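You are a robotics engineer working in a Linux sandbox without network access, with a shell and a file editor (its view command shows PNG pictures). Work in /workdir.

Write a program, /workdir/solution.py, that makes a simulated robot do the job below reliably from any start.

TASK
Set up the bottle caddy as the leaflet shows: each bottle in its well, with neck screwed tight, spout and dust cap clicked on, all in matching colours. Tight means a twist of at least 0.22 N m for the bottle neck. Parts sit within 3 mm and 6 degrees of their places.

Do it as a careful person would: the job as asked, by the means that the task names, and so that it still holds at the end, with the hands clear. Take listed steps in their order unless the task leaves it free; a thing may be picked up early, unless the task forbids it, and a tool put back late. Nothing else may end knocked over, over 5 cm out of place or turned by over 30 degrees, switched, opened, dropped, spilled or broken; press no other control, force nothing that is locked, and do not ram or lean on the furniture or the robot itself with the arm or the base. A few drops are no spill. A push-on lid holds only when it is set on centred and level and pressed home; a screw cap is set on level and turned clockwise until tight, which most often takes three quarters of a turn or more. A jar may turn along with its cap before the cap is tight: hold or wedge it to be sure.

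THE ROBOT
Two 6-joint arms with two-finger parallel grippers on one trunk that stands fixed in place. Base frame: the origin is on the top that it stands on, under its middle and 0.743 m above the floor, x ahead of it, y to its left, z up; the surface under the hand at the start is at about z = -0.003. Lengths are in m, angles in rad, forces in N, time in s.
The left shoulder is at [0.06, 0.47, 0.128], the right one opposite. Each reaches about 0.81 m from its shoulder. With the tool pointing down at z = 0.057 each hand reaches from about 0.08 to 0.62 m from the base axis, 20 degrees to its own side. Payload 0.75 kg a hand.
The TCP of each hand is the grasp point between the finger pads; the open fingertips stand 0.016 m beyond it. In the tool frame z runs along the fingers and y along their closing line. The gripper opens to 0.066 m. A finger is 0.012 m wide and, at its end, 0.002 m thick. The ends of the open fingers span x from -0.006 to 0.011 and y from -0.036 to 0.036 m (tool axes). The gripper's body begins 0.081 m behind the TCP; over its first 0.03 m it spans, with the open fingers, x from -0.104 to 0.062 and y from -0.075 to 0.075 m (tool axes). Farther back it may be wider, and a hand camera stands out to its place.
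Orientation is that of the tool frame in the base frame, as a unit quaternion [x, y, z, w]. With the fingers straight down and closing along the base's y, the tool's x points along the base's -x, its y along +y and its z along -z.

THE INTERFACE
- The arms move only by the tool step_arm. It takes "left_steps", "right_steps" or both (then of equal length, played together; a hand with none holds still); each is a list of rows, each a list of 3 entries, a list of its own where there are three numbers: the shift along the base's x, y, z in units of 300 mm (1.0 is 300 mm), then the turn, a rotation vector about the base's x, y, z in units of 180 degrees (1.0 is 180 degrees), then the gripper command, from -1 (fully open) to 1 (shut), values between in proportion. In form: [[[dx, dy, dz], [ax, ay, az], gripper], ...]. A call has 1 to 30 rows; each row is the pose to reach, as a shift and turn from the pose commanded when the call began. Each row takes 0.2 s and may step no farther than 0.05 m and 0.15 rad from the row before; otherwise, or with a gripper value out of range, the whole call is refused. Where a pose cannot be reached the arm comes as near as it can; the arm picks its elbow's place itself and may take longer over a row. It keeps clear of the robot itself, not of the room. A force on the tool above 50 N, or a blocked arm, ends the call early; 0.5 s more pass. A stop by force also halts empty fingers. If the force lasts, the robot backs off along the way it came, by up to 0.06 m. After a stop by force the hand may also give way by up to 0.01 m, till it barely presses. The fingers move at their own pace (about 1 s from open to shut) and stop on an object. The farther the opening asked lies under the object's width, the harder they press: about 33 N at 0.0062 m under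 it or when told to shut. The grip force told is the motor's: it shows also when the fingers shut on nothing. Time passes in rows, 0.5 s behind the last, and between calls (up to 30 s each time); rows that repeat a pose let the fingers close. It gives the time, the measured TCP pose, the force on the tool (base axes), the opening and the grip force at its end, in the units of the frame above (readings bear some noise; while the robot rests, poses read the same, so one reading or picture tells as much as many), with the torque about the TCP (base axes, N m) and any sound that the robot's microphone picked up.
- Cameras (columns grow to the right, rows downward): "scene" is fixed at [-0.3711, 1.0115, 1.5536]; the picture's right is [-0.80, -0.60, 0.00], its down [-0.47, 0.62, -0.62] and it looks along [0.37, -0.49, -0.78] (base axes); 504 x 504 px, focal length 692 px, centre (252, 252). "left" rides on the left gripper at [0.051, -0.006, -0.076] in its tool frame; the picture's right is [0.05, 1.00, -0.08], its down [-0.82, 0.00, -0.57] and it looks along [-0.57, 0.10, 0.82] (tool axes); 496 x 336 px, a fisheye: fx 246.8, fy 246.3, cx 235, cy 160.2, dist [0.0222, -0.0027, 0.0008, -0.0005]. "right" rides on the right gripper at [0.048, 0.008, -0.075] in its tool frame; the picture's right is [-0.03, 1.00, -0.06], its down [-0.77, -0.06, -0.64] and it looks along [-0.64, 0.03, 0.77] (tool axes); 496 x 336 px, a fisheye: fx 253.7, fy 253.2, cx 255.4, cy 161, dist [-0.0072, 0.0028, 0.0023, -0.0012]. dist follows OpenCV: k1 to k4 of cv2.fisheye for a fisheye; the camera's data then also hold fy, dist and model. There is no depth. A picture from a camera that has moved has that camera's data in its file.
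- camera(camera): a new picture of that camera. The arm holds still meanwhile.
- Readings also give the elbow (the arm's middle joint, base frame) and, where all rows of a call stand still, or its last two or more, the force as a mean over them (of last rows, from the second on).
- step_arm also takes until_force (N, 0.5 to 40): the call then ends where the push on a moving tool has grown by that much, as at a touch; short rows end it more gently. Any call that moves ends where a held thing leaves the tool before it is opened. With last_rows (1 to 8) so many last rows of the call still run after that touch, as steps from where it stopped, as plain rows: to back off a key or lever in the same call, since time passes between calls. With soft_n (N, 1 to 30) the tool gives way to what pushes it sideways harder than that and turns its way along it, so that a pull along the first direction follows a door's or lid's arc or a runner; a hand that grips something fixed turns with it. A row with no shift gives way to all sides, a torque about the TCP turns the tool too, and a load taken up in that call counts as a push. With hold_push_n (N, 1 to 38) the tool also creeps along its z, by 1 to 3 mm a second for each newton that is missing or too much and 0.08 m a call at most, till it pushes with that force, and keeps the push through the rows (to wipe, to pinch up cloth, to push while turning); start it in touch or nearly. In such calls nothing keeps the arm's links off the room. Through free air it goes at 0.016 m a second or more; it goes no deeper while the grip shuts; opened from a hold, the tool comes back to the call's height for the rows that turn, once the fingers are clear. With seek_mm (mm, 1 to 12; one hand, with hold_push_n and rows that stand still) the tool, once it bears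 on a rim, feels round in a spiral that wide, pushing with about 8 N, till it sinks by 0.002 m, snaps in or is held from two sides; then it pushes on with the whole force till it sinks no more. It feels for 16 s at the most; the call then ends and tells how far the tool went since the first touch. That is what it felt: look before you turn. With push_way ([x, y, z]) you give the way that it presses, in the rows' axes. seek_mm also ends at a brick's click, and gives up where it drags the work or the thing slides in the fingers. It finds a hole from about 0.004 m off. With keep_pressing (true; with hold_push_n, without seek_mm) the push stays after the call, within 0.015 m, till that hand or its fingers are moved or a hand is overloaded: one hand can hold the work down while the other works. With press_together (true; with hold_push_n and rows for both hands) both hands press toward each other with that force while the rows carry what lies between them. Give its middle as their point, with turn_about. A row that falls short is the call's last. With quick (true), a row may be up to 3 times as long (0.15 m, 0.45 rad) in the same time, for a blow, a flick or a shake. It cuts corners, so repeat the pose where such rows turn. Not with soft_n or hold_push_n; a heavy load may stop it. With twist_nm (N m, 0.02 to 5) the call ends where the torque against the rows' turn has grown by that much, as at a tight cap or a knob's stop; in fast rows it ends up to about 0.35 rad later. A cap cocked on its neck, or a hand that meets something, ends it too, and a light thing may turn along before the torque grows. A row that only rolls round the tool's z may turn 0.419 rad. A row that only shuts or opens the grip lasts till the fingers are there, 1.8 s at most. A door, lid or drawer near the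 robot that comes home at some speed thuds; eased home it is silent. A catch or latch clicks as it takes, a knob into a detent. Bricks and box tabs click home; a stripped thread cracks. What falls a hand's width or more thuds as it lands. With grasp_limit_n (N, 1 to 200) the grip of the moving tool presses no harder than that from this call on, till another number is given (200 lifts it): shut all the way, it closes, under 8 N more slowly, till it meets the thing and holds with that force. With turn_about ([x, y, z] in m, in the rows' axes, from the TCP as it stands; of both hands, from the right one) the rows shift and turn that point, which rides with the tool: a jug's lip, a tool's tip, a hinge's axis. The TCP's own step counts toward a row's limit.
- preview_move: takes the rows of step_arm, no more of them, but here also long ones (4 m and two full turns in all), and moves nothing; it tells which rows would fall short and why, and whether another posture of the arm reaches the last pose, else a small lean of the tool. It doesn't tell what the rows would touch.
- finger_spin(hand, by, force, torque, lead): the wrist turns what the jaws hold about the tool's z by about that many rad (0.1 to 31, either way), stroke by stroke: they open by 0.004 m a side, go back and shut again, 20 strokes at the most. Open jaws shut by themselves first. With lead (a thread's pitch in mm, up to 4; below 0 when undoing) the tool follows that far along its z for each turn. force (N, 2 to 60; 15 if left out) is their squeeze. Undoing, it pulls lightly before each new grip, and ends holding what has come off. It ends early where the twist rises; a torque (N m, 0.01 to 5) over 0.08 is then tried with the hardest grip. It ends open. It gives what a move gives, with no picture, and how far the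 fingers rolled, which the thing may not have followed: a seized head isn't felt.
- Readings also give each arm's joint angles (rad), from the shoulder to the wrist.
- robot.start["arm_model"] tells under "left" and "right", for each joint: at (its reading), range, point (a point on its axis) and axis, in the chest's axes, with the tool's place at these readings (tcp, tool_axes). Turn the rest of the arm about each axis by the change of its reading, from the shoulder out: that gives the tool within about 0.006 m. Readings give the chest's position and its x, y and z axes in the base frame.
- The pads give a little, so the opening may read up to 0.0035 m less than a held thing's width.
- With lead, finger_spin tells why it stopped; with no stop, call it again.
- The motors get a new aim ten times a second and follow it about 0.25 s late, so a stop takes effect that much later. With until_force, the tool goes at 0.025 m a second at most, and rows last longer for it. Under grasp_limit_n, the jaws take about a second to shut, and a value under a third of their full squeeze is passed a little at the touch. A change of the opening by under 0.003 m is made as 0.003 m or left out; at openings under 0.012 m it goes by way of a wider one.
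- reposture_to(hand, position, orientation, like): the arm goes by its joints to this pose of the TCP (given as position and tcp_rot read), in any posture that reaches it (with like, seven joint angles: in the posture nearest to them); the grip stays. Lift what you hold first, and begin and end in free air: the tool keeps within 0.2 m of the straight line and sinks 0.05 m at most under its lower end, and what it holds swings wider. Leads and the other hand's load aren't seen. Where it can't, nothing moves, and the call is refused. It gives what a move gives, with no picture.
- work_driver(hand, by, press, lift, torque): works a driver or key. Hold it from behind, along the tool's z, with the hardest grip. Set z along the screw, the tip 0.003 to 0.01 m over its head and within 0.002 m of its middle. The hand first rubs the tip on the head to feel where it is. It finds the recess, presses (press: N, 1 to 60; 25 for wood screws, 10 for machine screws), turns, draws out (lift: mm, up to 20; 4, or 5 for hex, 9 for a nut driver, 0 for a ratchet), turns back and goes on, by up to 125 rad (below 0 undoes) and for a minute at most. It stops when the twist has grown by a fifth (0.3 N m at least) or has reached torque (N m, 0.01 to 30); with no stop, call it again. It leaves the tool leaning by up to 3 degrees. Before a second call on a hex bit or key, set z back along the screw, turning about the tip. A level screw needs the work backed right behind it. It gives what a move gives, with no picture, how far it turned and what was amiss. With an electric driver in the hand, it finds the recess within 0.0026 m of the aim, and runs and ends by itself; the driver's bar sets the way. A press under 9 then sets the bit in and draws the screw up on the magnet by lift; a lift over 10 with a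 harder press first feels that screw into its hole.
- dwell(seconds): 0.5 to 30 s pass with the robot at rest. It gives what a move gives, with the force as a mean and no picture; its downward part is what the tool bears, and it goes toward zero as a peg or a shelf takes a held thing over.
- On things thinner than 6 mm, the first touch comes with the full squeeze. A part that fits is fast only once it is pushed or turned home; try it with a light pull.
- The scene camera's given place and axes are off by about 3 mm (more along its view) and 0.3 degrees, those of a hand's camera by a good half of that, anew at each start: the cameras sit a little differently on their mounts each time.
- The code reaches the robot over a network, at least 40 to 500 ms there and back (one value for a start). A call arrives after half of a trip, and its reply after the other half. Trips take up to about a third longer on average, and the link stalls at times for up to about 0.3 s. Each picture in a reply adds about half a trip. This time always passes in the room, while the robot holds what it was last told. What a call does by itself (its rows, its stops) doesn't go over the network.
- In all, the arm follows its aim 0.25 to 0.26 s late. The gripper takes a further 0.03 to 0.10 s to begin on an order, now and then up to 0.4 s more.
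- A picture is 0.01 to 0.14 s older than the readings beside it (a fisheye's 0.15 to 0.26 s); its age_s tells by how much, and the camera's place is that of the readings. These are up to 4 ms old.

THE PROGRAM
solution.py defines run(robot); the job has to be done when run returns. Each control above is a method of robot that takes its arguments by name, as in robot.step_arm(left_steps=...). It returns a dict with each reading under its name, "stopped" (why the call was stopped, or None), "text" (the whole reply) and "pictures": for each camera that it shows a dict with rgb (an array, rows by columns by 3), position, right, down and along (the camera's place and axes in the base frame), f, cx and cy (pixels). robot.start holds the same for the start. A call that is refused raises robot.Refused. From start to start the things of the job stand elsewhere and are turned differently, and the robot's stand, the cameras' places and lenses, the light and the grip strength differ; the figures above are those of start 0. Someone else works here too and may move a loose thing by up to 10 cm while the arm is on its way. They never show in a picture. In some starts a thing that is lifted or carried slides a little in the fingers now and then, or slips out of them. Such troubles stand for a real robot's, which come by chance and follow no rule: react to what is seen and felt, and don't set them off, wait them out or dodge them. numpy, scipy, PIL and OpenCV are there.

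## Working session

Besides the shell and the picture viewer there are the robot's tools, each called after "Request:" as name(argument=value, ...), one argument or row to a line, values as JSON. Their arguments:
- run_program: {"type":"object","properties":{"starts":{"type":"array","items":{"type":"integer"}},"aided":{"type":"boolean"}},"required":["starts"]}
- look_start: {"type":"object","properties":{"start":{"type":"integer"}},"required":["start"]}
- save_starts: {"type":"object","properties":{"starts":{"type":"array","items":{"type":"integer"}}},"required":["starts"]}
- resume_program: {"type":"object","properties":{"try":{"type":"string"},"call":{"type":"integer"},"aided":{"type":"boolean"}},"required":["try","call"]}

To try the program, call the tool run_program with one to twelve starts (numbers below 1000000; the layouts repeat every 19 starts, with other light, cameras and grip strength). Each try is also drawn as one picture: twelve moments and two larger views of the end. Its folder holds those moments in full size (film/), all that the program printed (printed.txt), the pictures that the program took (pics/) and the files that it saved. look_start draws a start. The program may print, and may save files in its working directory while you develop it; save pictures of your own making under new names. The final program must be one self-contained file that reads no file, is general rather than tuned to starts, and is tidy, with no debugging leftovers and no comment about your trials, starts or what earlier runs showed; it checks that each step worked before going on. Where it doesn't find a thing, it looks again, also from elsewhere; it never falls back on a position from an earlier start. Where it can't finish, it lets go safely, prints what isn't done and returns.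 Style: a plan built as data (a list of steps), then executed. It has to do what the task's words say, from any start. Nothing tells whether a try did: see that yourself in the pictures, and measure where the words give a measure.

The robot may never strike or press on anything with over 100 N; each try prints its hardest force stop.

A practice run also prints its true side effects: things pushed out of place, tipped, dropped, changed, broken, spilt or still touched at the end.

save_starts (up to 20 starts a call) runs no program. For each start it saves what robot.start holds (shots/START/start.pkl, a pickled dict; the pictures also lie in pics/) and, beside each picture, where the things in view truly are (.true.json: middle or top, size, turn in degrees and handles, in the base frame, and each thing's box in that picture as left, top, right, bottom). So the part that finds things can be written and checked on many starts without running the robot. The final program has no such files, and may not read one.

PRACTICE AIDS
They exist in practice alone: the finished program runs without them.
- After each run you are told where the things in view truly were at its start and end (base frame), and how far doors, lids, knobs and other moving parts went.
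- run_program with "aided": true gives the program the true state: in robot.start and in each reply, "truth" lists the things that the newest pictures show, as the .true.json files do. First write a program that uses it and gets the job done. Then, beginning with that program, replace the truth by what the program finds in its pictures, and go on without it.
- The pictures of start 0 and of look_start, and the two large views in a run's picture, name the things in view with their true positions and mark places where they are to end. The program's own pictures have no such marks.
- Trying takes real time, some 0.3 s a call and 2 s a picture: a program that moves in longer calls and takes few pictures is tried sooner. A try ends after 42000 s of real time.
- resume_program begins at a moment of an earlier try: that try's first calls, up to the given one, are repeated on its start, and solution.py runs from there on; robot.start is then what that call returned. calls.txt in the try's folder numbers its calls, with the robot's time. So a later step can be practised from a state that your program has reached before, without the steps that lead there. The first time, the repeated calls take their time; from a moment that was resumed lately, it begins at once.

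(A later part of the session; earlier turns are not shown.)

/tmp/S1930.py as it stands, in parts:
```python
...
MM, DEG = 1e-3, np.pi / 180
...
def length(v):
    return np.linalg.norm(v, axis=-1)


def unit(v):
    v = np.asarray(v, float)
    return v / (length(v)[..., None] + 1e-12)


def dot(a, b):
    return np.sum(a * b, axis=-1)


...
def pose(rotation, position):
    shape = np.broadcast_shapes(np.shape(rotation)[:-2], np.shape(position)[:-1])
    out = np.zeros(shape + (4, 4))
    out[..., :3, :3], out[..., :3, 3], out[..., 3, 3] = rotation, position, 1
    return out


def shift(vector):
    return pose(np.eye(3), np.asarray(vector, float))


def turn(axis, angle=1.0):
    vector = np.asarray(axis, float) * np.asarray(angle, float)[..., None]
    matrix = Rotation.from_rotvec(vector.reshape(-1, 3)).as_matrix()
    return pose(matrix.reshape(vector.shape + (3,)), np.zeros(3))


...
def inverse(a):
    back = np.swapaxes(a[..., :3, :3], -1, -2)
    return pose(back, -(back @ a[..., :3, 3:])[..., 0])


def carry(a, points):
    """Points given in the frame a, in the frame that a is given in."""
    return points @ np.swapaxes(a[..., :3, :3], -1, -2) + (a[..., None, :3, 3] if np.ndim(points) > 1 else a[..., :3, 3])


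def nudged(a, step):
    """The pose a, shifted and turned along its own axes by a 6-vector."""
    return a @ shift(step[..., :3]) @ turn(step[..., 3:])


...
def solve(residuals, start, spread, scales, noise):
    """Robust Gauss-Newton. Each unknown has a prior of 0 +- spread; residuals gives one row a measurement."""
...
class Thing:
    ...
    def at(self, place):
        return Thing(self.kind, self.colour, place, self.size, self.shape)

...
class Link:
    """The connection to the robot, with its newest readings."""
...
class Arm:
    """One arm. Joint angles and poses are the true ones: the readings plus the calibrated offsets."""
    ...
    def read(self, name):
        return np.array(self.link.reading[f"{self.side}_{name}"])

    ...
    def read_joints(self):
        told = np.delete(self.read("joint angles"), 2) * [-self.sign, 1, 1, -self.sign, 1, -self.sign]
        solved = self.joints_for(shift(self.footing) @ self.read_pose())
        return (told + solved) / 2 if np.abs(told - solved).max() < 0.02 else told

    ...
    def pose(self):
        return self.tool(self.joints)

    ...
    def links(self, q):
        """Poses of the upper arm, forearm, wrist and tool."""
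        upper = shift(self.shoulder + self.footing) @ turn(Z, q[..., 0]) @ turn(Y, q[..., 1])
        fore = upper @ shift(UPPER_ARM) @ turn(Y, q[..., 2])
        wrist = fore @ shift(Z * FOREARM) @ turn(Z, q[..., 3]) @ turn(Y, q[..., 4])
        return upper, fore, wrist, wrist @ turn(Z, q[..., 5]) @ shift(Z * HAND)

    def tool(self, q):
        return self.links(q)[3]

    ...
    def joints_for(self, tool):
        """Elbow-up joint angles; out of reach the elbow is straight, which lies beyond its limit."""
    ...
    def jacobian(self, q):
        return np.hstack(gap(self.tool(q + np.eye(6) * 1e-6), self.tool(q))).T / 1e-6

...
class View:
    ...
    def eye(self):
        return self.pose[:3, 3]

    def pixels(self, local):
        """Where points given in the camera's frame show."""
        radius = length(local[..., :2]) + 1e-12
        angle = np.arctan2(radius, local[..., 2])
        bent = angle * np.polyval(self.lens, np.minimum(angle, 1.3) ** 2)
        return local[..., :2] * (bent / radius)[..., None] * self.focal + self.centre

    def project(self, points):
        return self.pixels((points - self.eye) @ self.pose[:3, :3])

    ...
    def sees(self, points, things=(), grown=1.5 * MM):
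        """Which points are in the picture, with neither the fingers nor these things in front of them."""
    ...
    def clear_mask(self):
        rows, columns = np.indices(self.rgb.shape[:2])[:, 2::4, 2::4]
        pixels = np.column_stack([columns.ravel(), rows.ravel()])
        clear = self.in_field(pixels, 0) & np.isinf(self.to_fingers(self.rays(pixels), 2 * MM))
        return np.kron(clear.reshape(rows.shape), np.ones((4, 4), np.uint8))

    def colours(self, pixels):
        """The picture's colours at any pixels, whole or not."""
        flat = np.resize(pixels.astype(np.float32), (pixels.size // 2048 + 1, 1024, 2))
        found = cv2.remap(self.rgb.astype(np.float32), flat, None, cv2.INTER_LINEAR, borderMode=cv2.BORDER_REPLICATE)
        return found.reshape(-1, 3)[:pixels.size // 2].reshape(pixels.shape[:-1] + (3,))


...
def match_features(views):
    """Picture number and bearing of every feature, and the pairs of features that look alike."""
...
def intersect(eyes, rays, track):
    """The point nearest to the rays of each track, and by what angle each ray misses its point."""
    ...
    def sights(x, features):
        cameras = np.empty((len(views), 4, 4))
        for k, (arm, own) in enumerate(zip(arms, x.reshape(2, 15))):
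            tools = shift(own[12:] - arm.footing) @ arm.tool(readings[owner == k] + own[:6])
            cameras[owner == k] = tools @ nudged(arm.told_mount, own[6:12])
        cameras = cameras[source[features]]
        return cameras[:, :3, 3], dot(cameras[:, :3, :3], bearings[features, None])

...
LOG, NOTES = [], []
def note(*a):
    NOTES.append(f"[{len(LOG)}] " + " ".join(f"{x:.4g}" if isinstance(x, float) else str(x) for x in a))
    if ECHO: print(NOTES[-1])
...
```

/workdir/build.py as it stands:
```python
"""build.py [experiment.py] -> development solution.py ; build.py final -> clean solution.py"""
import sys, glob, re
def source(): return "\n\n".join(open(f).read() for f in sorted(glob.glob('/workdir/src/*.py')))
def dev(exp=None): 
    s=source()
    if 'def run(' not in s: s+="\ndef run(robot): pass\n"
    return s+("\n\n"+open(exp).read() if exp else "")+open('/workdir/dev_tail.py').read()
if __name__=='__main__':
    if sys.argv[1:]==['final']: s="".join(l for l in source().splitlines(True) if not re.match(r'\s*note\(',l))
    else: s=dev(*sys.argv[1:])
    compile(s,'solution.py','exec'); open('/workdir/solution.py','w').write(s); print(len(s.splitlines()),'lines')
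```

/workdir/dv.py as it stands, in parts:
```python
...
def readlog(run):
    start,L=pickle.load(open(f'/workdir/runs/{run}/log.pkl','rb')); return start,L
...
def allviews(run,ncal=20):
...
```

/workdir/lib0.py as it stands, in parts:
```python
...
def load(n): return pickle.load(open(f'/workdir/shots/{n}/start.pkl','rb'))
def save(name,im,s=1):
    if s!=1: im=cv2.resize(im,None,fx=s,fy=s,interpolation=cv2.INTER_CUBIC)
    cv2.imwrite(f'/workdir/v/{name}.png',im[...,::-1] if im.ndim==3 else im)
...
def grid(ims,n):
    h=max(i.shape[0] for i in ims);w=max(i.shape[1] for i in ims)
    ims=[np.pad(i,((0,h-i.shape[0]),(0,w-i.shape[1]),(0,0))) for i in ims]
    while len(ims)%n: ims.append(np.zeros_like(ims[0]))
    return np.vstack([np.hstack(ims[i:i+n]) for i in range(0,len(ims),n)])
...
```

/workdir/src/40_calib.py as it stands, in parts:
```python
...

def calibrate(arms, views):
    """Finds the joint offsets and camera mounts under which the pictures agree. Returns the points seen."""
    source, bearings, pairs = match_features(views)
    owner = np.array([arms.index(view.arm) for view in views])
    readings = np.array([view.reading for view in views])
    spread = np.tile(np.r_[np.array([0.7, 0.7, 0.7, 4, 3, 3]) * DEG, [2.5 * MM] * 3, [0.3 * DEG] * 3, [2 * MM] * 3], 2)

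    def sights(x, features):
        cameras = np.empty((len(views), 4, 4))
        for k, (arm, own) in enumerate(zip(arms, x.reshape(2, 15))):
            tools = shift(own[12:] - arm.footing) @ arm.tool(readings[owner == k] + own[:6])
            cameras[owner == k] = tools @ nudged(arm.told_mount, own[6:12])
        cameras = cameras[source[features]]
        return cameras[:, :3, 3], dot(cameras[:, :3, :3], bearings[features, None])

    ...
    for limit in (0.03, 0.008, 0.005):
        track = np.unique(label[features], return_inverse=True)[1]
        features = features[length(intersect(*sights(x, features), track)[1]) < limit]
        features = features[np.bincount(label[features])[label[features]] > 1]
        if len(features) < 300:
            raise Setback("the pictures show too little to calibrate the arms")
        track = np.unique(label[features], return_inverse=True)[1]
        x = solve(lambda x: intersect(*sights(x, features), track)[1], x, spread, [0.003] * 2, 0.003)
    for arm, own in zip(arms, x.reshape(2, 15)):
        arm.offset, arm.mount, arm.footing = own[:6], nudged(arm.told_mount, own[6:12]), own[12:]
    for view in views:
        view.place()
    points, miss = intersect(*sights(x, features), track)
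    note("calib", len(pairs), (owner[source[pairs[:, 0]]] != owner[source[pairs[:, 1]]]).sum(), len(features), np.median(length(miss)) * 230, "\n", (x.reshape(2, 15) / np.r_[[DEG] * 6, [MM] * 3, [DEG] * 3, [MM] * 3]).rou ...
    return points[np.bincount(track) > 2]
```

```bash
cd /workdir; rm exp/ba_*.pkl; grep -h -A2 -E "calib|Trace" runs/007_*/notes.txt; grep -h "robot:" runs/007_*/notes.txt | cut -c1-200 | head; tail -qn1 runs/007_*/notes.txt | tr '\n' ' '; head -16 runs/007_start0/notes.txt
cat >> dv.py <<'E'
def cached(run,n=32):
    f=f'/tmp/c_{run}.pkl'
    if not os.path.exists(f):
        S.ECHO=False; pickle.dump(allviews(run,n),open(f,'wb')); S.ECHO=True
    return pickle.load(open(f,'rb'))
def truths(V):
    out=[]
    for v in V:
        for t in (v.truth or []):
            if not any(o['name']==t['name'] and length(np.subtract(o['centre'],t['centre']))<.01 for o in out): out.append(t)
    return out
E
cat > /tmp/t.py <<'E'
from dv import *
import warnings; warnings.simplefilter('ignore')
out=[]
for n in range(10):
    link,arms,V,P=cached(f'007_start{n}'); T=truths(V); z0=[t for t in T if 'lime' in t['name']][0]['foot_top_z'][0]
    x,y=np.meshgrid(np.arange(.8,-.2,-.003),np.arange(.75,-.75,-.003),indexing='ij'); G=np.c_[x.ravel(),y.ravel(),0*x.ravel()+z0]
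    t=time.time(); C=np.array([np.where((v.sees(G)&(length(G-v.eye)<.6))[:,None],v.colours(v.project(G)),np.nan) for v in V]); print(len(T),z0,time.time()-t,end='; ')
    out.append(np.nan_to_num(np.nanmedian(C,0)).reshape(x.shape+(3,)).astype('u1'))
save('g',grid(out,4))
E
./py /tmp/t.py
```

```text
[68] calib 6802 1524 5201 0.2777 
 [[-1.2   0.05 -0.28  2.79 -0.4  -0.72  2.83  0.44 -5.88 -0.03  0.05 -0.02 -1.36  1.55 -3.01]
 [-1.54  0.36  0.01  4.07  1.11 -2.24  0.06  1.7  -3.99  0.09 -0.   -0.02  1.36 -1.55  3.01]]
--
[68] calib 8265 2467 5410 0.2297 
 [[-0.86 -0.12  0.18  3.1   1.29 -2.19  2.11  0.81 -2.72  0.13  0.12  0.01 -0.79 -0.75 -2.7 ]
 [-0.73 -0.04  0.35  2.28  1.19 -1.37 -0.59  1.82 -2.4   0.05  0.01 -0.01  0.79  0.75  2.7 ]]
--
[68] calib 9243 2488 5588 0.319 
 [[-0.43  0.65 -0.41  3.38  1.76  4.42  1.56 -0.67 -2.11 -0.03  0.01  0.04  0.9  -0.28  2.82]
 [ 2.24  0.23 -0.67 -3.93 -2.31 -3.42 -0.74  2.02  0.95 -0.18 -0.03 -0.05 -0.9   0.28 -2.82]]
--
[68] calib 7947 2575 4831 0.2743 
 [[-1.14  0.38 -0.52  3.48  2.11  0.16  1.71  0.87 -2.87 -0.15  0.05  0.02 -0.34 -0.32 -1.49]
 [ 0.44  0.09 -0.09 -1.27  1.82 -1.63  0.31  1.32 -0.53  0.05  0.09  0.05  0.34  0.32  1.49]]
--
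[68] calib 7577 1827 5191 0.2593 
 [[-0.4  -0.41 -0.21 -0.26 -0.06  2.05  1.59  1.06 -3.35  0.07 -0.09 -0.05 -0.19  0.05 -2.31]
 [ 0.01 -0.03  0.29 -1.34  1.81  3.11 -0.07  3.41  0.01 -0.07 -0.17 -0.09  0.19 -0.05  2.31]]
--
[68] calib 7031 1819 4802 0.2979 
 [[ 1.47 -0.13 -0.13 -2.19  0.12  1.22  1.26 -0.19 -2.58 -0.14 -0.2  -0.15  1.06  2.1   0.36]
 [ 0.66  0.02 -0.37  0.19 -3.42 -3.05 -0.33  1.36 -3.23  0.06  0.14  0.09 -1.06 -2.1  -0.36]]
--
[68] calib 10123 3417 5659 0.3414 
 [[-0.19  0.02 -0.24 -0.42 -2.41  1.33  3.07  1.64 -3.2   0.04 -0.23 -0.18  0.06 -0.05 -1.34]
 [ 0.31  0.27  0.04 -1.48 -1.56 -0.9  -0.03  1.54 -3.16  0.12  0.16  0.11 -0.06  0.05  1.34]]
--
[68] calib 9721 2893 5517 0.2429 
 [[-1.08  0.42 -0.12  4.76  0.82 -0.66 -0.07  0.8  -3.91 -0.01 -0.01 -0.01 -0.07 -1.28 -0.06]
 [ 0.94  0.38 -0.21 -1.51 -1.13 -3.32  0.28 -0.82 -0.76  0.22  0.05 -0.    0.07  1.28  0.06]]
--
[68] calib 10793 2805 5550 0.2608 
 [[ 0.1  -0.02  0.45 -0.64 -2.21  2.81 -0.11 -2.22  1.73  0.15 -0.03  0.01 -0.01  0.14  0.97]
 [-0.11 -0.21  0.2  -0.28 -1.28  4.75  0.15  1.91 -1.92  0.07 -0.07  0.01  0.01 -0.14 -0.97]]
--
[68] calib 8570 2385 5496 0.333 
 [[ 0.32  0.4   0.57 -0.1  -1.56 -0.31  2.69  0.16 -1.93  0.06 -0.08 -0.11 -0.83  2.9   0.77]
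 [-1.99  0.09 -0.18  6.7  -1.17  0.08  0.45  2.86 -2.83  0.03 -0.04 -0.02  0.83 -2.9  -0.77]]
[68] real 130.1 cpu 3.774 [68] real 151.2 cpu 4.014 [68] real 129.3 cpu 3.952 [68] real 131.6 cpu 4.024 [68] real 134.8 cpu 3.957 [68] real 124.4 cpu 3.841 [68] real 134.7 cpu 3.953 [68] real 138.9 cpu 4.233 [68] real 128.2 cpu 4.412 [68] real 131.1 cpu 4.052 [1] travel 2 [-9.6  9.7 -3.2  9.7 12.3 -9.8] [  8.2  -8.3   2.7  -8.2 -10.5   8.3]
[2] travel 1 [ -6.9  12.4 -15.3   3.3  14.6  -9.1] [  5.8 -10.6  13.   -2.8 -12.4   7.7]
[3] travel 1 [  2.   16.8 -27.    7.8  19.4 -10.9] [  4.1 -24.8  35.9  -9.4 -28.9  16.9]
[5] travel 1 [0.2 6.1 4.9 5.2 4.  5.2] [  4.  -30.   31.7 -13.8 -32.3  12.5]
[7] travel 1 [-0.7 -6.  13.1 -5.3 -0.4 11.4] [  4.6 -24.9  20.6  -9.4 -32.    2.8]
[9] travel 1 [ -3.4  -3.   -4.4   2.  -13.8  -5.5] [  7.5 -22.4  24.4 -11.  -20.3   7.5]
[11] travel 1 [-0.2  5.5  1.7  6.2  5.9  1.1] [  7.7 -27.   23.  -16.3 -25.3   6.5]
[13] travel 1 [  2.5 -15.7  17.   -7.  -10.    4.5] [  5.5 -13.7   8.6 -10.4 -16.8   2.7]
[15] travel 1 [  0.6  -3.1   3.2  -2.3 -11.5   3.9] [  5.  -11.    5.9  -8.4  -7.   -0.6]
[18] travel 1 [ 11.   -7.4   0.3 -15.5  -1.9  12.1] [ -4.3  -4.7   5.7   4.8  -5.4 -10.9]
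[20] travel 1 [ 1.6  2.5 -7.5 -6.5 -1.8  7. ] [ -5.6  -6.9  12.   10.3  -3.8 -16.8]
[22] travel 1 [ -0.8  39.6 -65.6 -13.4  34.6  17.4] [ -4.9 -40.5  46.   21.7 -33.3 -31.6]
[24] travel 1 [  3.3 -14.   27.7   3.3 -19.9 -10.4] [ -7.8 -28.6  22.5  18.9 -16.3 -22.7]
[26] travel 1 [ -0.6  -1.8  -5.8 -11.9  16.9   4.2] [ -7.3 -27.1  27.4  29.  -30.7 -26.3]
[28] travel 1 [ -1.4 -17.9  15.8  17.7 -24.7 -15.9] [ -6.  -11.9  14.   14.   -9.8 -12.8]
[30] travel 1 [ -4.6  -4.3  23.    6.8 -19.  -16. ] [-2.1 -8.3 -5.6  8.2  6.4  0.8]
17 -0.003 2.1861910820007324; 17 -0.003 2.2126872539520264; 17 -0.007 2.1640429496765137; 16 -0.009 2.1337502002716064; 17 -0.003 2.2041780948638916; 16 -0.002 2.1994614601135254; 19 -0.003 2.306748390197754; 16 -0.002 2.155022621154785; 16 -0.009 2.26123046875; 16 -0.009 2.2026336193084717; 
```

View /workdir/v/g.png

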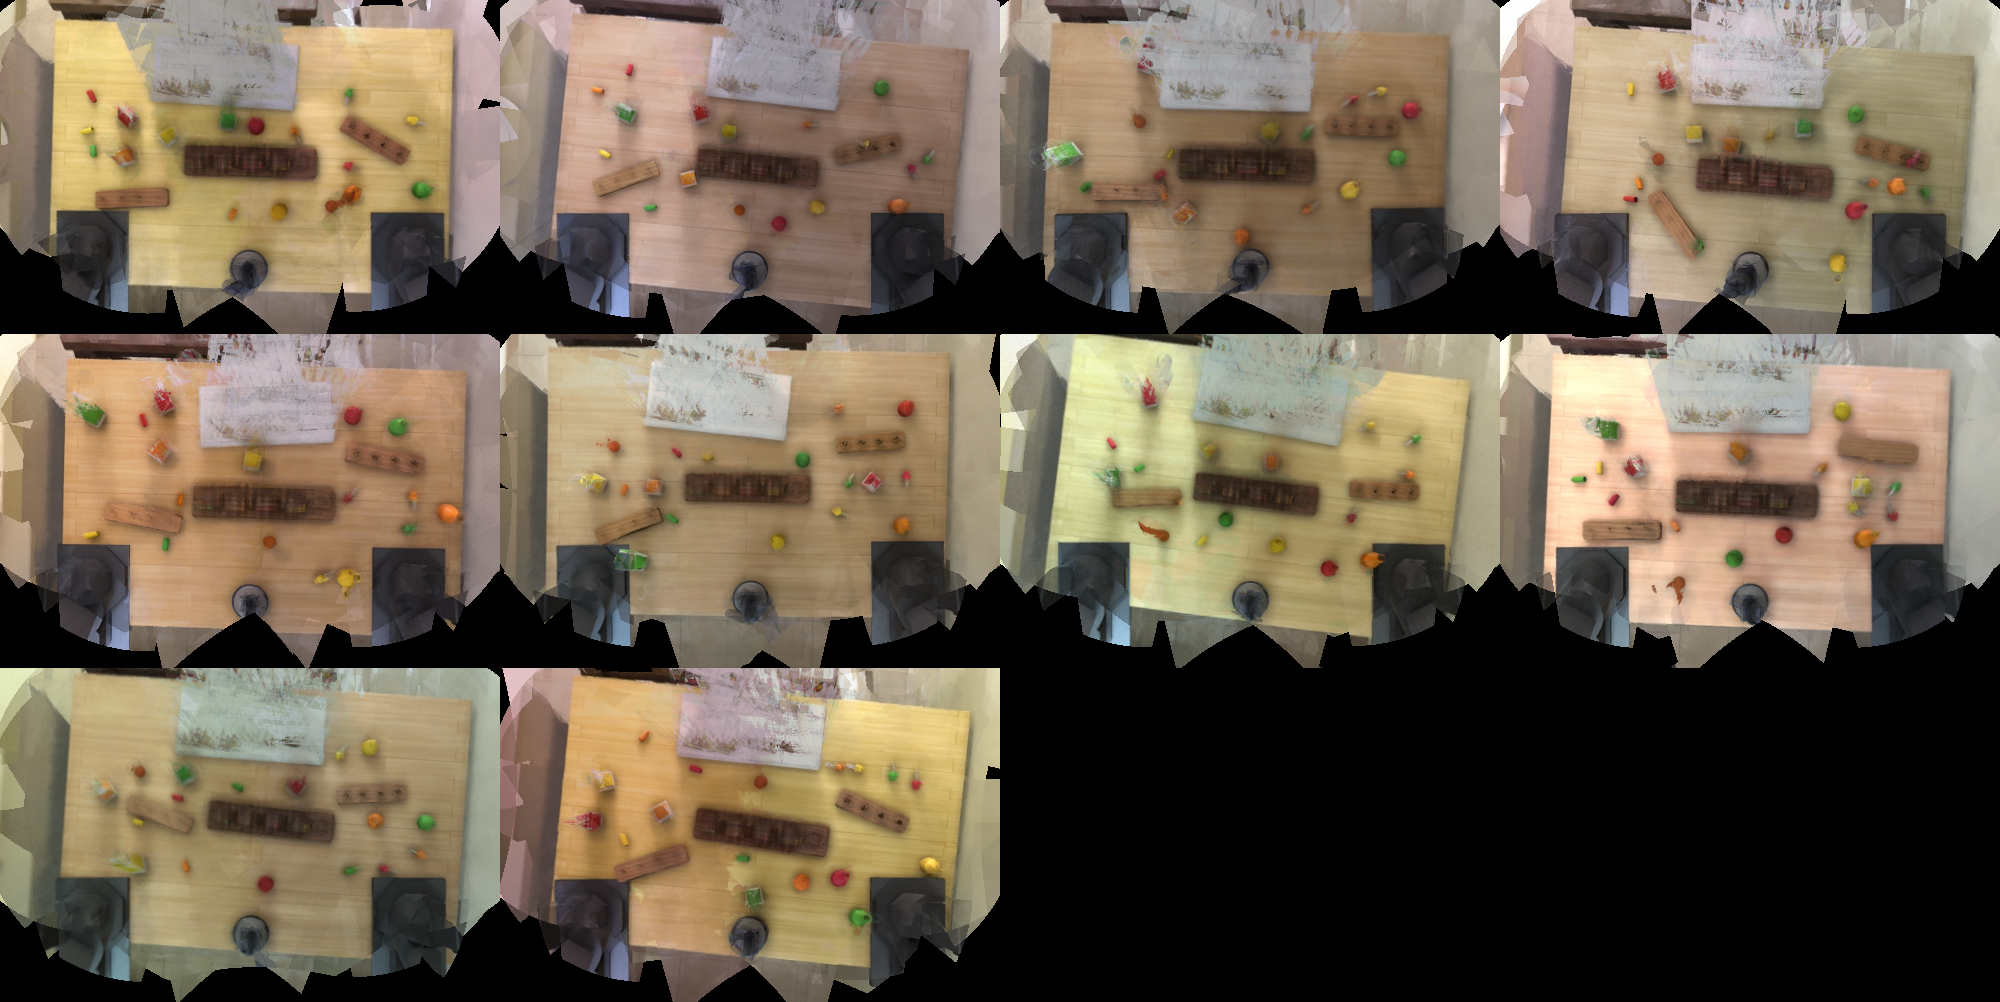

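```bash
cd /workdir && cat > exp/a10.py <<'E'
from dv import *
def grav(a,q):
    u,f,w,t=a.links(q); ms=[(.8,carry(u,np.array([.02,0,.2]))),(.75,carry(f,Z*.17)),(.8,carry(t,Z*-.13))]
    ax=[(Z,u),(u[:3,1],u),(f[:3,1],f),(f[:3,2],w),(w[:3,1],w),(w[:3,2],w)]
    return np.array([sum(np.cross(p-o[:3,3],-9.81*m*Z)@x for m,p in ms[[0,0,1,2,2,2][j]:]) for j,(x,o) in enumerate(ax)])
def moves(run,side):
    start,L=readlog(run); link=Link(types.SimpleNamespace(start=start)); a=Arm(link,side); T=a.tool(a.aim); out=[]; q0=a.aim
    for n,k,o,t in L:
        if side+'_steps' in k:
            Ts=np.array([pose(turn(w,np.pi)[:3,:3]@T[:3,:3],T[:3,3]+np.array(m)*.3) for m,w,g in k[side+'_steps']]); T=Ts[-1]; link.reading=o; q=a.read_joints()
            out.append((T,a.joints_for(Ts),q,np.r_[a.read('force'),a.read('moment')]))
    return a,out
if __name__=='__main__':
  for n in (0,1,2):
    for side in ('left','right'):
        a,M=moves(f'007_start{n}',side); M=[m for m in M if len(m[1])>5 and np.abs(m[1][-1]-m[1][-2]).max()<.012]
        T=np.array([m[0] for m in M]); q=np.array([m[2] for m in M]); v=np.array([m[1][-1]-m[1][-6] for m in M]); g=np.array([grav(a,x) for x in q]); d=np.clip(v/.01,-1,1)
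        def res(x): return a.joints_for(shift(x[:3])@T@turn(x[3:6]))-q-d*x[6:12]-g*x[12:18]-v*x[18:24]
        x=solve(res,np.zeros(24),np.ones(24)*.05,[1]*4,.002); print(n,side,(x*1e3).round(1).reshape(4,6).tolist(),(res(x).std(0)*1e3).round(1))
        tau=np.array([a.jacobian(m[2]).T@m[3] for m in M]); lag=res(x*np.repeat([1,0,1,0],6))
        print('    K',[ (round(np.polyfit(lag[:,j],tau[:,j],1)[0],1),round(np.corrcoef(lag[:,j],tau[:,j])[0,1],2)) for j in range(6)].__repr__().replace('np.float64',''))
E
./py exp/a10.py
```

```text
0 left [[0.9, -0.1, 5.8, -5.4, -16.2, -1.1], [1.8, 11.0, 4.7, 1.5, 2.5, -0.2], [0.0, -2.5, -2.7, -11.8, -6.9, 0.0], [8.1, 17.7, 13.5, 13.5, 11.9, 32.4]] [1.6 3.3 5.6 1.6 4.1 2.8]
    K [((46.0), (0.2)), ((-13.3), (-0.27)), ((-167.7), (-0.74)), ((-23.4), (-0.28)), ((-5.2), (-0.02)), ((0.1), (0.01))]
0 right [[-0.2, -0.6, 5.3, -12.7, -11.0, -0.1], [3.1, 11.5, 7.7, 1.1, 2.0, 0.7], [0.0, -2.6, -2.8, -10.4, -15.3, 0.0], [11.7, 6.3, 5.6, 29.7, 4.1, 33.9]] [1.5 2.  4.  1.6 2.8 1.7]
    K [((19.1), (0.08)), ((0.9), (0.01)), ((-229.7), (-0.87)), ((-22.8), (-0.37)), ((-113.1), (-0.21)), ((-1.3), (-0.27))]
1 left [[-0.8, -0.1, 5.5, -0.4, -17.0, 0.3], [1.8, 10.6, 7.6, 1.3, 3.8, 3.4], [0.0, -2.8, -2.3, -15.8, 8.1, 0.0], [4.1, 12.8, -8.7, 18.4, 20.7, 0.3]] [2.1 2.3 4.  2.  2.6 2.8]
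    K [((59.1), (0.2)), ((11.6), (0.18)), ((-212.5), (-0.75)), ((-21.8), (-0.3)), ((-86.5), (-0.27)), ((-0.3), (-0.06))]
1 right [[0.3, -0.3, 4.5, -7.9, -11.7, 1.5], [3.0, 12.4, 8.2, 1.7, 2.2, 0.7], [0.0, -2.5, -2.7, -17.2, -12.6, 0.0], [1.7, -4.6, -1.6, 17.8, -3.3, 28.6]] [1.1 1.5 2.  1.2 2.2 2.8]
    K [((-50.2), (-0.17)), ((-1.8), (-0.03)), ((-244.2), (-0.9)), ((-22.1), (-0.35)), ((-126.6), (-0.2)), ((1.8), (0.33))]
2 left [[0.6, -0.1, 9.5, 19.1, -11.5, -1.4], [2.3, 9.8, 5.6, 3.1, 2.8, 0.7], [0.0, -2.1, -2.9, -18.9, 0.1, 0.0], [12.7, 13.4, 8.9, -7.1, -3.0, 25.8]] [1.8 3.1 4.2 2.5 2.4 2.3]
    K [((33.3), (0.19)), ((-28.5), (-0.36)), ((-178.5), (-0.65)), ((-23.2), (-0.37)), ((6.5), (0.02)), ((-2.6), (-0.45))]
2 right [[0.9, 0.2, 6.5, -10.7, -13.9, 1.0], [1.0, 11.8, 6.7, 2.3, 4.7, 5.8], [0.0, -2.3, -3.0, -19.4, 1.7, 0.0], [10.8, -15.1, 0.4, 1.3, 19.0, -16.1]] [1.7 3.  4.  2.4 2.9 2.4]
    K [((92.7), (0.28)), ((10.6), (0.2)), ((-196.3), (-0.77)), ((-7.3), (-0.08)), ((-119.0), (-0.46)), ((-3.0), (-0.51))]
```

```bash
cd /workdir && cat > exp/a11.py <<'E'
from dv import *
from exp.a10 import grav,moves
import copy
def prep(run):
    link,arms,V,P=cached(run); source,bear,pairs=match_features(V)
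    C=np.array([v.pose for v in V]); sights=lambda f:(C[source[f],:3,3],dot(C[source[f],:3,:3],bear[f,None]))
    p,m=intersect(*sights(pairs.ravel()),np.arange(pairs.size)//2); pairs=pairs[(length(m).reshape(-1,2).max(1)<.008)&(length(p)<2)]
    lab=connected_components(coo_matrix((np.ones(len(pairs)),pairs.T),(len(source),)*2),directed=False)[1]; f=np.unique(pairs)
    for lim in(.03,.01):
        f=f[length(intersect(*sights(f),np.unique(lab[f],return_inverse=True)[1])[1])<lim]; f=f[np.bincount(lab[f])[lab[f]]>1]
    return arms,V,source[f],bear[f],np.unique(lab[f],return_inverse=True)[1]
G={'base':(15,np.r_[np.array([0.7,0.7,0.7,4,3,3])*DEG,[2.5*MM]*3,[.3*DEG]*3,[2*MM]*3]),'grav':(4,[.003,.003,.01,.01]),'back':(6,[.005]*6),'scale':(6,[.01]*6),'tilt':(2,[.01]*2),'f':(1,[.01]),'link':(2,[.002]*2),'sin':(12,[.01]*12)}
def fit(D,terms):
    arms,V,src,bear,tr=D; own=np.array([arms.index(v.arm) for v in V]); Q=np.array([v.reading for v in V]); g=np.array([grav(v.arm,v.reading) for v in V]); d=np.clip(np.diff(Q,axis=0,prepend=Q[15:16])/.01,-1,1)
    for a in arms: a.footing=np.zeros(3)
    def split(y):
        o={k:np.zeros(n) for k,(n,_) in G.items()}; i=0
        for k in terms: o[k]=y[i:i+G[k][0]]; i+=G[k][0]
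        return o
    th=np.arccos(bear[:,2]); u=unit(bear*[1,1,0])
    def res(x,pts=0):
        C=np.empty((len(V),4,4)); F=np.zeros(len(V))
        for k,(a,y) in enumerate(zip(arms,x.reshape(2,-1))):
            o=split(y); m=own==k; b=o['base']; dq=Q[m]-Q[m].mean(0); q=Q[m]+b[:6]+g[m]*np.r_[0,o['grav'],0]+d[m]*o['back']+dq*o['scale']+np.sin(dq)*o['sin'][:6]+(np.cos(dq)-1)*o['sin'][6:]
            U,Fo,W,T=a.links(q); T=shift(U[:,:3,2]*o['link'][0]+Fo[:,:3,2]*o['link'][1])@T
            C[m]=shift(b[12:]+a.shoulder)@turn(np.r_[o['tilt'],0])@shift(-a.shoulder)@T@nudged(a.told_mount,b[6:12]); F[m]=o['f'][0]
        t=th*(1+F[src]); return intersect(C[src,:3,3],dot(C[src,:3,:3],(u*np.sin(t)[:,None]+Z*np.cos(t)[:,None])[:,None]),tr)[1-pts]
    sp=np.tile(np.concatenate([G[k][1] for k in terms]),2); x=solve(res,0*sp,sp,[1,.1,.01,.003,.003],.003)
    return np.median(length(res(x)))*230,[split(y) for y in x.reshape(2,-1)]
if __name__=='__main__':
  for n in (0,2,6,9):
    D=prep(f'007_start{n}')
    for terms in (['base'],*[['base',k] for k in list(G)[1:]],list(G)[:-1]):
        r,o=fit(D,terms); print(n,terms[1:],round(r,3),*[(k,(np.r_[o[0][k],o[1][k]]*1e3).round(1).tolist()) for k in terms[1:] if len(terms)>2])
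E
time ./py exp/a11.py
```

```text
0 [] 0.318
0 ['grav'] 0.32
0 ['back'] 0.296
0 ['scale'] 0.314
0 ['tilt'] 0.317
0 ['f'] 0.313
0 ['link'] 0.319
0 ['sin'] 0.287
0 ['grav', 'back', 'scale', 'tilt', 'f', 'link'] 0.27 ('grav', [-0.0, 0.7, 4.8, 1.2, 1.2, 1.3, -4.2, 4.0]) ('back', [-0.3, -0.1, 0.4, 0.1, -0.3, -0.1, -0.4, 0.1, -1.3, -0.7, -0.0, -1.4]) ('scale', [0.7, -3.0, -4.5, -1.3, -1.6, -0.2, 0.8, -6.9, 1.6, 1.9, 3.4, -0.5]) ('tilt', [-0.8, 4.5, -0.4, -4.6]) ('f', [-0.6, -1.9]) ('link', [0.4, -0.4, 0.2, 0.3])
2 [] 0.377
2 ['grav'] 0.35
2 ['back'] 0.346
2 ['scale'] 0.355
2 ['tilt'] 0.367
2 ['f'] 0.369
2 ['link'] 0.372
2 ['sin'] 0.338
2 ['grav', 'back', 'scale', 'tilt', 'f', 'link'] 0.314 ('grav', [2.3, 0.4, 16.8, 0.3, -0.3, -2.8, -14.6, -0.8]) ('back', [-1.0, -0.6, -0.5, -0.3, -0.4, 0.4, -0.1, 0.1, -0.2, -0.6, 0.4, -0.2]) ('scale', [1.2, -9.5, -1.6, 8.9, -4.0, -0.6, -1.7, 0.2, -4.9, -9.2, -2.6, -0.6]) ('tilt', [0.2, -1.7, -3.8, 1.7]) ('f', [0.2, -4.6]) ('link', [0.1, 0.3, 1.8, 2.2])
6 [] 0.392
6 ['grav'] 0.379
6 ['back'] 0.361
6 ['scale'] 0.362
6 ['tilt'] 0.381
6 ['f'] 0.394
6 ['link'] 0.39
6 ['sin'] 0.343
6 ['grav', 'back', 'scale', 'tilt', 'f', 'link'] 0.317 ('grav', [1.2, 2.0, 12.6, -12.0, -1.2, 2.2, 8.7, -16.7]) ('back', [-0.2, -0.7, -0.6, -0.9, -0.8, 0.3, 0.1, 0.0, -0.7, -0.8, -0.2, -0.1]) ('scale', [2.0, -5.7, -1.0, 5.0, -2.7, -0.4, 2.4, 2.6, -5.7, 8.7, -2.0, -0.7]) ('tilt', [-1.7, 4.0, -9.3, -4.0]) ('f', [0.3, 0.8]) ('link', [0.6, -0.5, 3.0, 0.3])
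9 [] 0.372
9 ['grav'] 0.342
9 ['back'] 0.313
9 ['scale'] 0.334
9 ['tilt'] 0.363
9 ['f'] 0.369
9 ['link'] 0.37
9 ['sin'] 0.307
9 ['grav', 'back', 'scale', 'tilt', 'f', 'link'] 0.274 ('grav', [1.0, 1.2, -14.0, -7.1, -0.3, -1.5, -11.8, -5.5]) ('back', [-0.7, -0.9, -0.7, -0.9, -0.0, -0.2, -0.6, -0.1, -0.0, -0.6, -1.3, -0.8]) ('scale', [3.1, -6.0, 1.4, -3.3, 1.3, 0.2, 0.1, 2.1, 3.1, -2.9, 3.2, 0.0]) ('tilt', [-0.7, -4.0, 6.9, 3.9]) ('f', [0.9, -1.4]) ('link', [-0.2, -2.4, -2.3, -1.0])
real	0m24.395s
user	0m25.624s
sys	0m0.473s
```

```bash
cd /workdir && cat > /tmp/t.py <<'E'
from dv import *
out=[]
for n in (0,2,6,8):
    link,arms,V,P=cached(f'007_start{n}')
    for a in arms:
        W=[v for v in V if v.arm is a]; im=np.mean([v.rgb for v in W],0); im=(255*(im/190).clip(0,1)**.6).astype('u1'); v=W[0]; w=np.mean([v.width for v in W])
        for s in (-1,1):
            pts=(np.array([[9,0,16],[9,2,16],[-2,0,16]])*MM+Y*w/2)*[1,s,1]; px=v.pixels(carry(inverse(a.mount),pts)); pt=v.pixels(carry(inverse(a.told_mount),pts)); o=px[0].round().astype(int)-[20-8*s,12]
            c=cv2.resize(im[o[1]:o[1]+40,o[0]:o[0]+40],None,fx=8,fy=8,interpolation=cv2.INTER_CUBIC)
            for P_,col in((px,(0,255,0)),(pt,(255,0,0))):
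                for p in P_: cv2.circle(c,tuple(((p-o+.5)*8).astype(int)),2,col,-1)
            out.append(c)
save('g',grid(out,4))
E
./py /tmp/t.py
```

```text
(no output)
```

View /workdir/v/g.png

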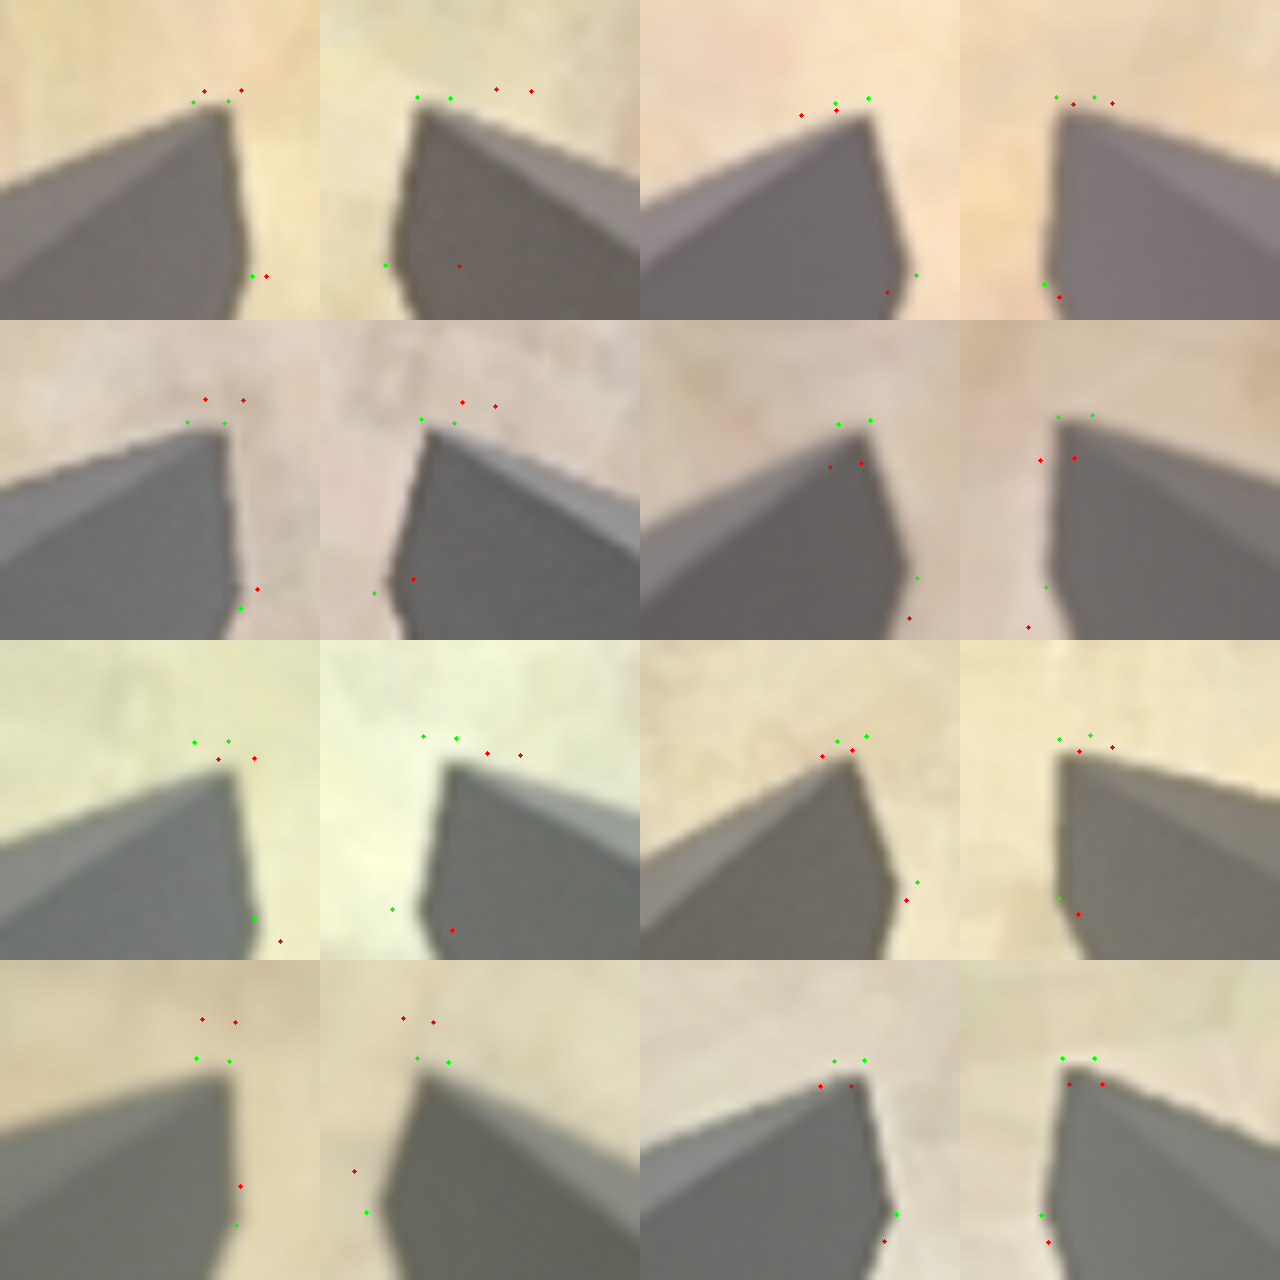

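```bash
cd /workdir && python3 - <<'E'
s=open('src/40_calib.py').read()
s=s.replace('''def calibrate(arms, views):''','''def mount_from_fingertips(arm, views):
    """The camera's mount, shifted so that the corners of the open fingertips lie where the pictures show them."""
    view, inward = views[0], np.array([1, -1])
    tips = np.array([8.3, 0, 16]) * MM - np.outer(inward, Y) * (np.mean([v.width for v in views]) / 2 + 0.25 * MM)
    patch = np.stack(np.meshgrid(*[np.arange(-24, 24, 0.25)] * 2), -1)
    corners = []
    for expected, way in zip(view.pixels(carry(inverse(arm.told_mount), tips)), inward):
        grey = cv2.GaussianBlur(np.mean([v.colours(expected + patch).mean(2) for v in views], 0), (0, 0), 1)
        finger = patch[grey < np.percentile(grey, [2, 70]).mean()]
        corners.append(expected + finger[np.argsort(finger @ [way, -1])[-6:]].mean(0))
    step = solve(lambda x: view.pixels(carry(inverse(shift(x) @ arm.told_mount), tips)) - corners,
                 np.zeros(3), [3 * MM] * 3, [100] * 3, 0.3)
    note("tips", (step / MM).round(1), (view.pixels(carry(inverse(shift(step) @ arm.told_mount), tips)) - corners).ravel().round(1))
    return shift(step) @ arm.told_mount


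def calibrate(arms, views):''')
s=s.replace("[2.5 * MM] * 3, [0.3 * DEG] * 3, [2 * MM] * 3], 2)","[0.05 * MM] * 3, [0.3 * DEG] * 3, [2 * MM] * 3], 2)\n    mounts = [mount_from_fingertips(arm, [view for view in views if view.arm is arm]) for arm in arms]")
s=s.replace("tools @ nudged(arm.told_mount, own[6:12])","nudged(tools, own[6:12]) @ mounts[k]")
s=s.replace("for arm, own in zip(arms, x.reshape(2, 15)):\n        arm.offset, arm.mount, arm.footing = own[:6], nudged(arm.told_mount, own[6:12]),","for arm, own, mount in zip(arms, x.reshape(2, 15), mounts):\n        arm.offset, arm.mount, arm.footing = own[:6], nudged(np.eye(4), own[6:12]) @ mount,")
open('src/40_calib.py','w').write(s)
E
rm /tmp/c_*.pkl; cat > /tmp/t.py <<'E'
from dv import *
out=[]
for n in range(10):
    S.NOTES.clear(); link,arms,V,P=cached(f'007_start{n}'); print(n,*[x[4:] for x in S.NOTES]) if n<6 else 0
    T=truths(V)
    # hue / saturation scatter per camera
    for a in arms:
        W=[v for v in V if v.arm is a]; px=np.vstack([cv2.GaussianBlur(v.rgb,(0,0),1)[v.clear_mask()>0] for v in W]).astype('f4')
        px=px[px.max(1)>70]; hsv=cv2.cvtColor(px[None]/255,cv2.COLOR_RGB2HSV)[0]; h=((hsv[:,0]+40)%360*2).astype(int).clip(0,379); s=((1-hsv[:,1])*199).astype(int)
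        H=np.zeros((200,380)); np.add.at(H,(s,h),1); im=cv2.applyColorMap((np.log1p(H)*38).clip(0,255).astype('u1'),cv2.COLORMAP_TURBO)[...,::-1].copy(); im[::40,::4]=255; im[::4,::40]=255; out.append(im)
save('g',grid(out,4))
E
./py /tmp/t.py
```

```text
0 tips [ 3.2  2.3 -5.5] [-0.   0.4  0.1 -0.4] tips [ 1.7 -0.2 -3.9] [-0.1 -0.3  0.   0.3] calib 6805 1524 5206 0.2809 
 [[-1.2   0.04 -0.28  2.79 -0.39 -0.76 -0.01  0.01  0.01 -0.04 -0.04 -0.01 -1.36  1.58 -3.1 ]
 [-1.53  0.35  0.03  4.08  1.09 -2.23 -0.03 -0.   -0.01 -0.    0.02 -0.02  1.36 -1.58  3.1 ]]
1 tips [ 1.4  2.6 -1.7] [-0.   0.2  0.1 -0.2] tips [ 0.1 -0.4 -3.5] [-0.  -0.1  0.   0.1] calib 8270 2469 5403 0.2376 
 [[-0.9  -0.09  0.19  3.1   1.23 -2.22 -0.01 -0.01 -0.04 -0.07  0.11 -0.02 -0.82 -0.64 -1.96]
 [-0.76 -0.08  0.34  2.28  1.23 -1.37 -0.07  0.01  0.04 -0.01  0.02 -0.01  0.82  0.64  1.96]]
2 tips [ 1.7  1.2 -1.3] [-0.  0.  0. -0.] tips [-2.5 -0.9 -0.4] [-0.1 -0.5  0.   0.5] calib 9240 2486 5585 0.3232 
 [[-0.4   0.66 -0.38  3.37  1.73  4.39  0.02  0.05 -0.01 -0.08 -0.02  0.04  0.9  -0.37  2.73]
 [ 2.22  0.25 -0.64 -3.92 -2.34 -3.4   0.02 -0.03 -0.02  0.1  -0.17 -0.03 -0.9   0.37 -2.73]]
3 tips [ 1.   2.3 -1.6] [-0.   0.3  0.1 -0.3] tips [-1.   0.2 -1. ] [-0.1 -0.5  0.   0.5] calib 7938 2574 4837 0.2866 
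 [[-1.17  0.41 -0.46  3.48  1.98  0.11 -0.01 -0.04 -0.06  0.01 -0.19  0.   -0.38 -0.09 -1.07]
 [ 0.4   0.11 -0.09 -1.27  1.81 -1.64  0.06  0.01 -0.01 -0.13  0.08 -0.02  0.38  0.09  1.07]]
4 tips [ 1.3  1.2 -3.5] [-0.   0.2  0.  -0.2] tips [-2.6 -1.1 -1.6] [-0.1 -0.3  0.   0.3] calib 7585 1831 5193 0.2644 
 [[-0.37 -0.41 -0.2  -0.27 -0.05  2.04 -0.01  0.01  0.01  0.09  0.06  0.02 -0.17  0.05 -2.55]
 [ 0.03 -0.    0.29 -1.35  1.77  3.12 -0.07  0.05 -0.03  0.14 -0.09  0.03  0.17 -0.05  2.55]]
5 tips [ 1.8  1.1 -1.9] [-0.   0.1  0.  -0.1] tips [ 0.8  0.1 -2.6] [-0.  -0.3  0.   0.3] calib 7034 1819 4784 0.2975 
 [[ 1.49 -0.14 -0.13 -2.19  0.12  1.2  -0.03 -0.01  0.    0.26 -0.18  0.01  1.08  2.15 -0.16]
 [ 0.67  0.05 -0.34  0.19 -3.46 -3.02  0.03 -0.02 -0.03 -0.12  0.06 -0.03 -1.08 -2.15  0.16]]
```

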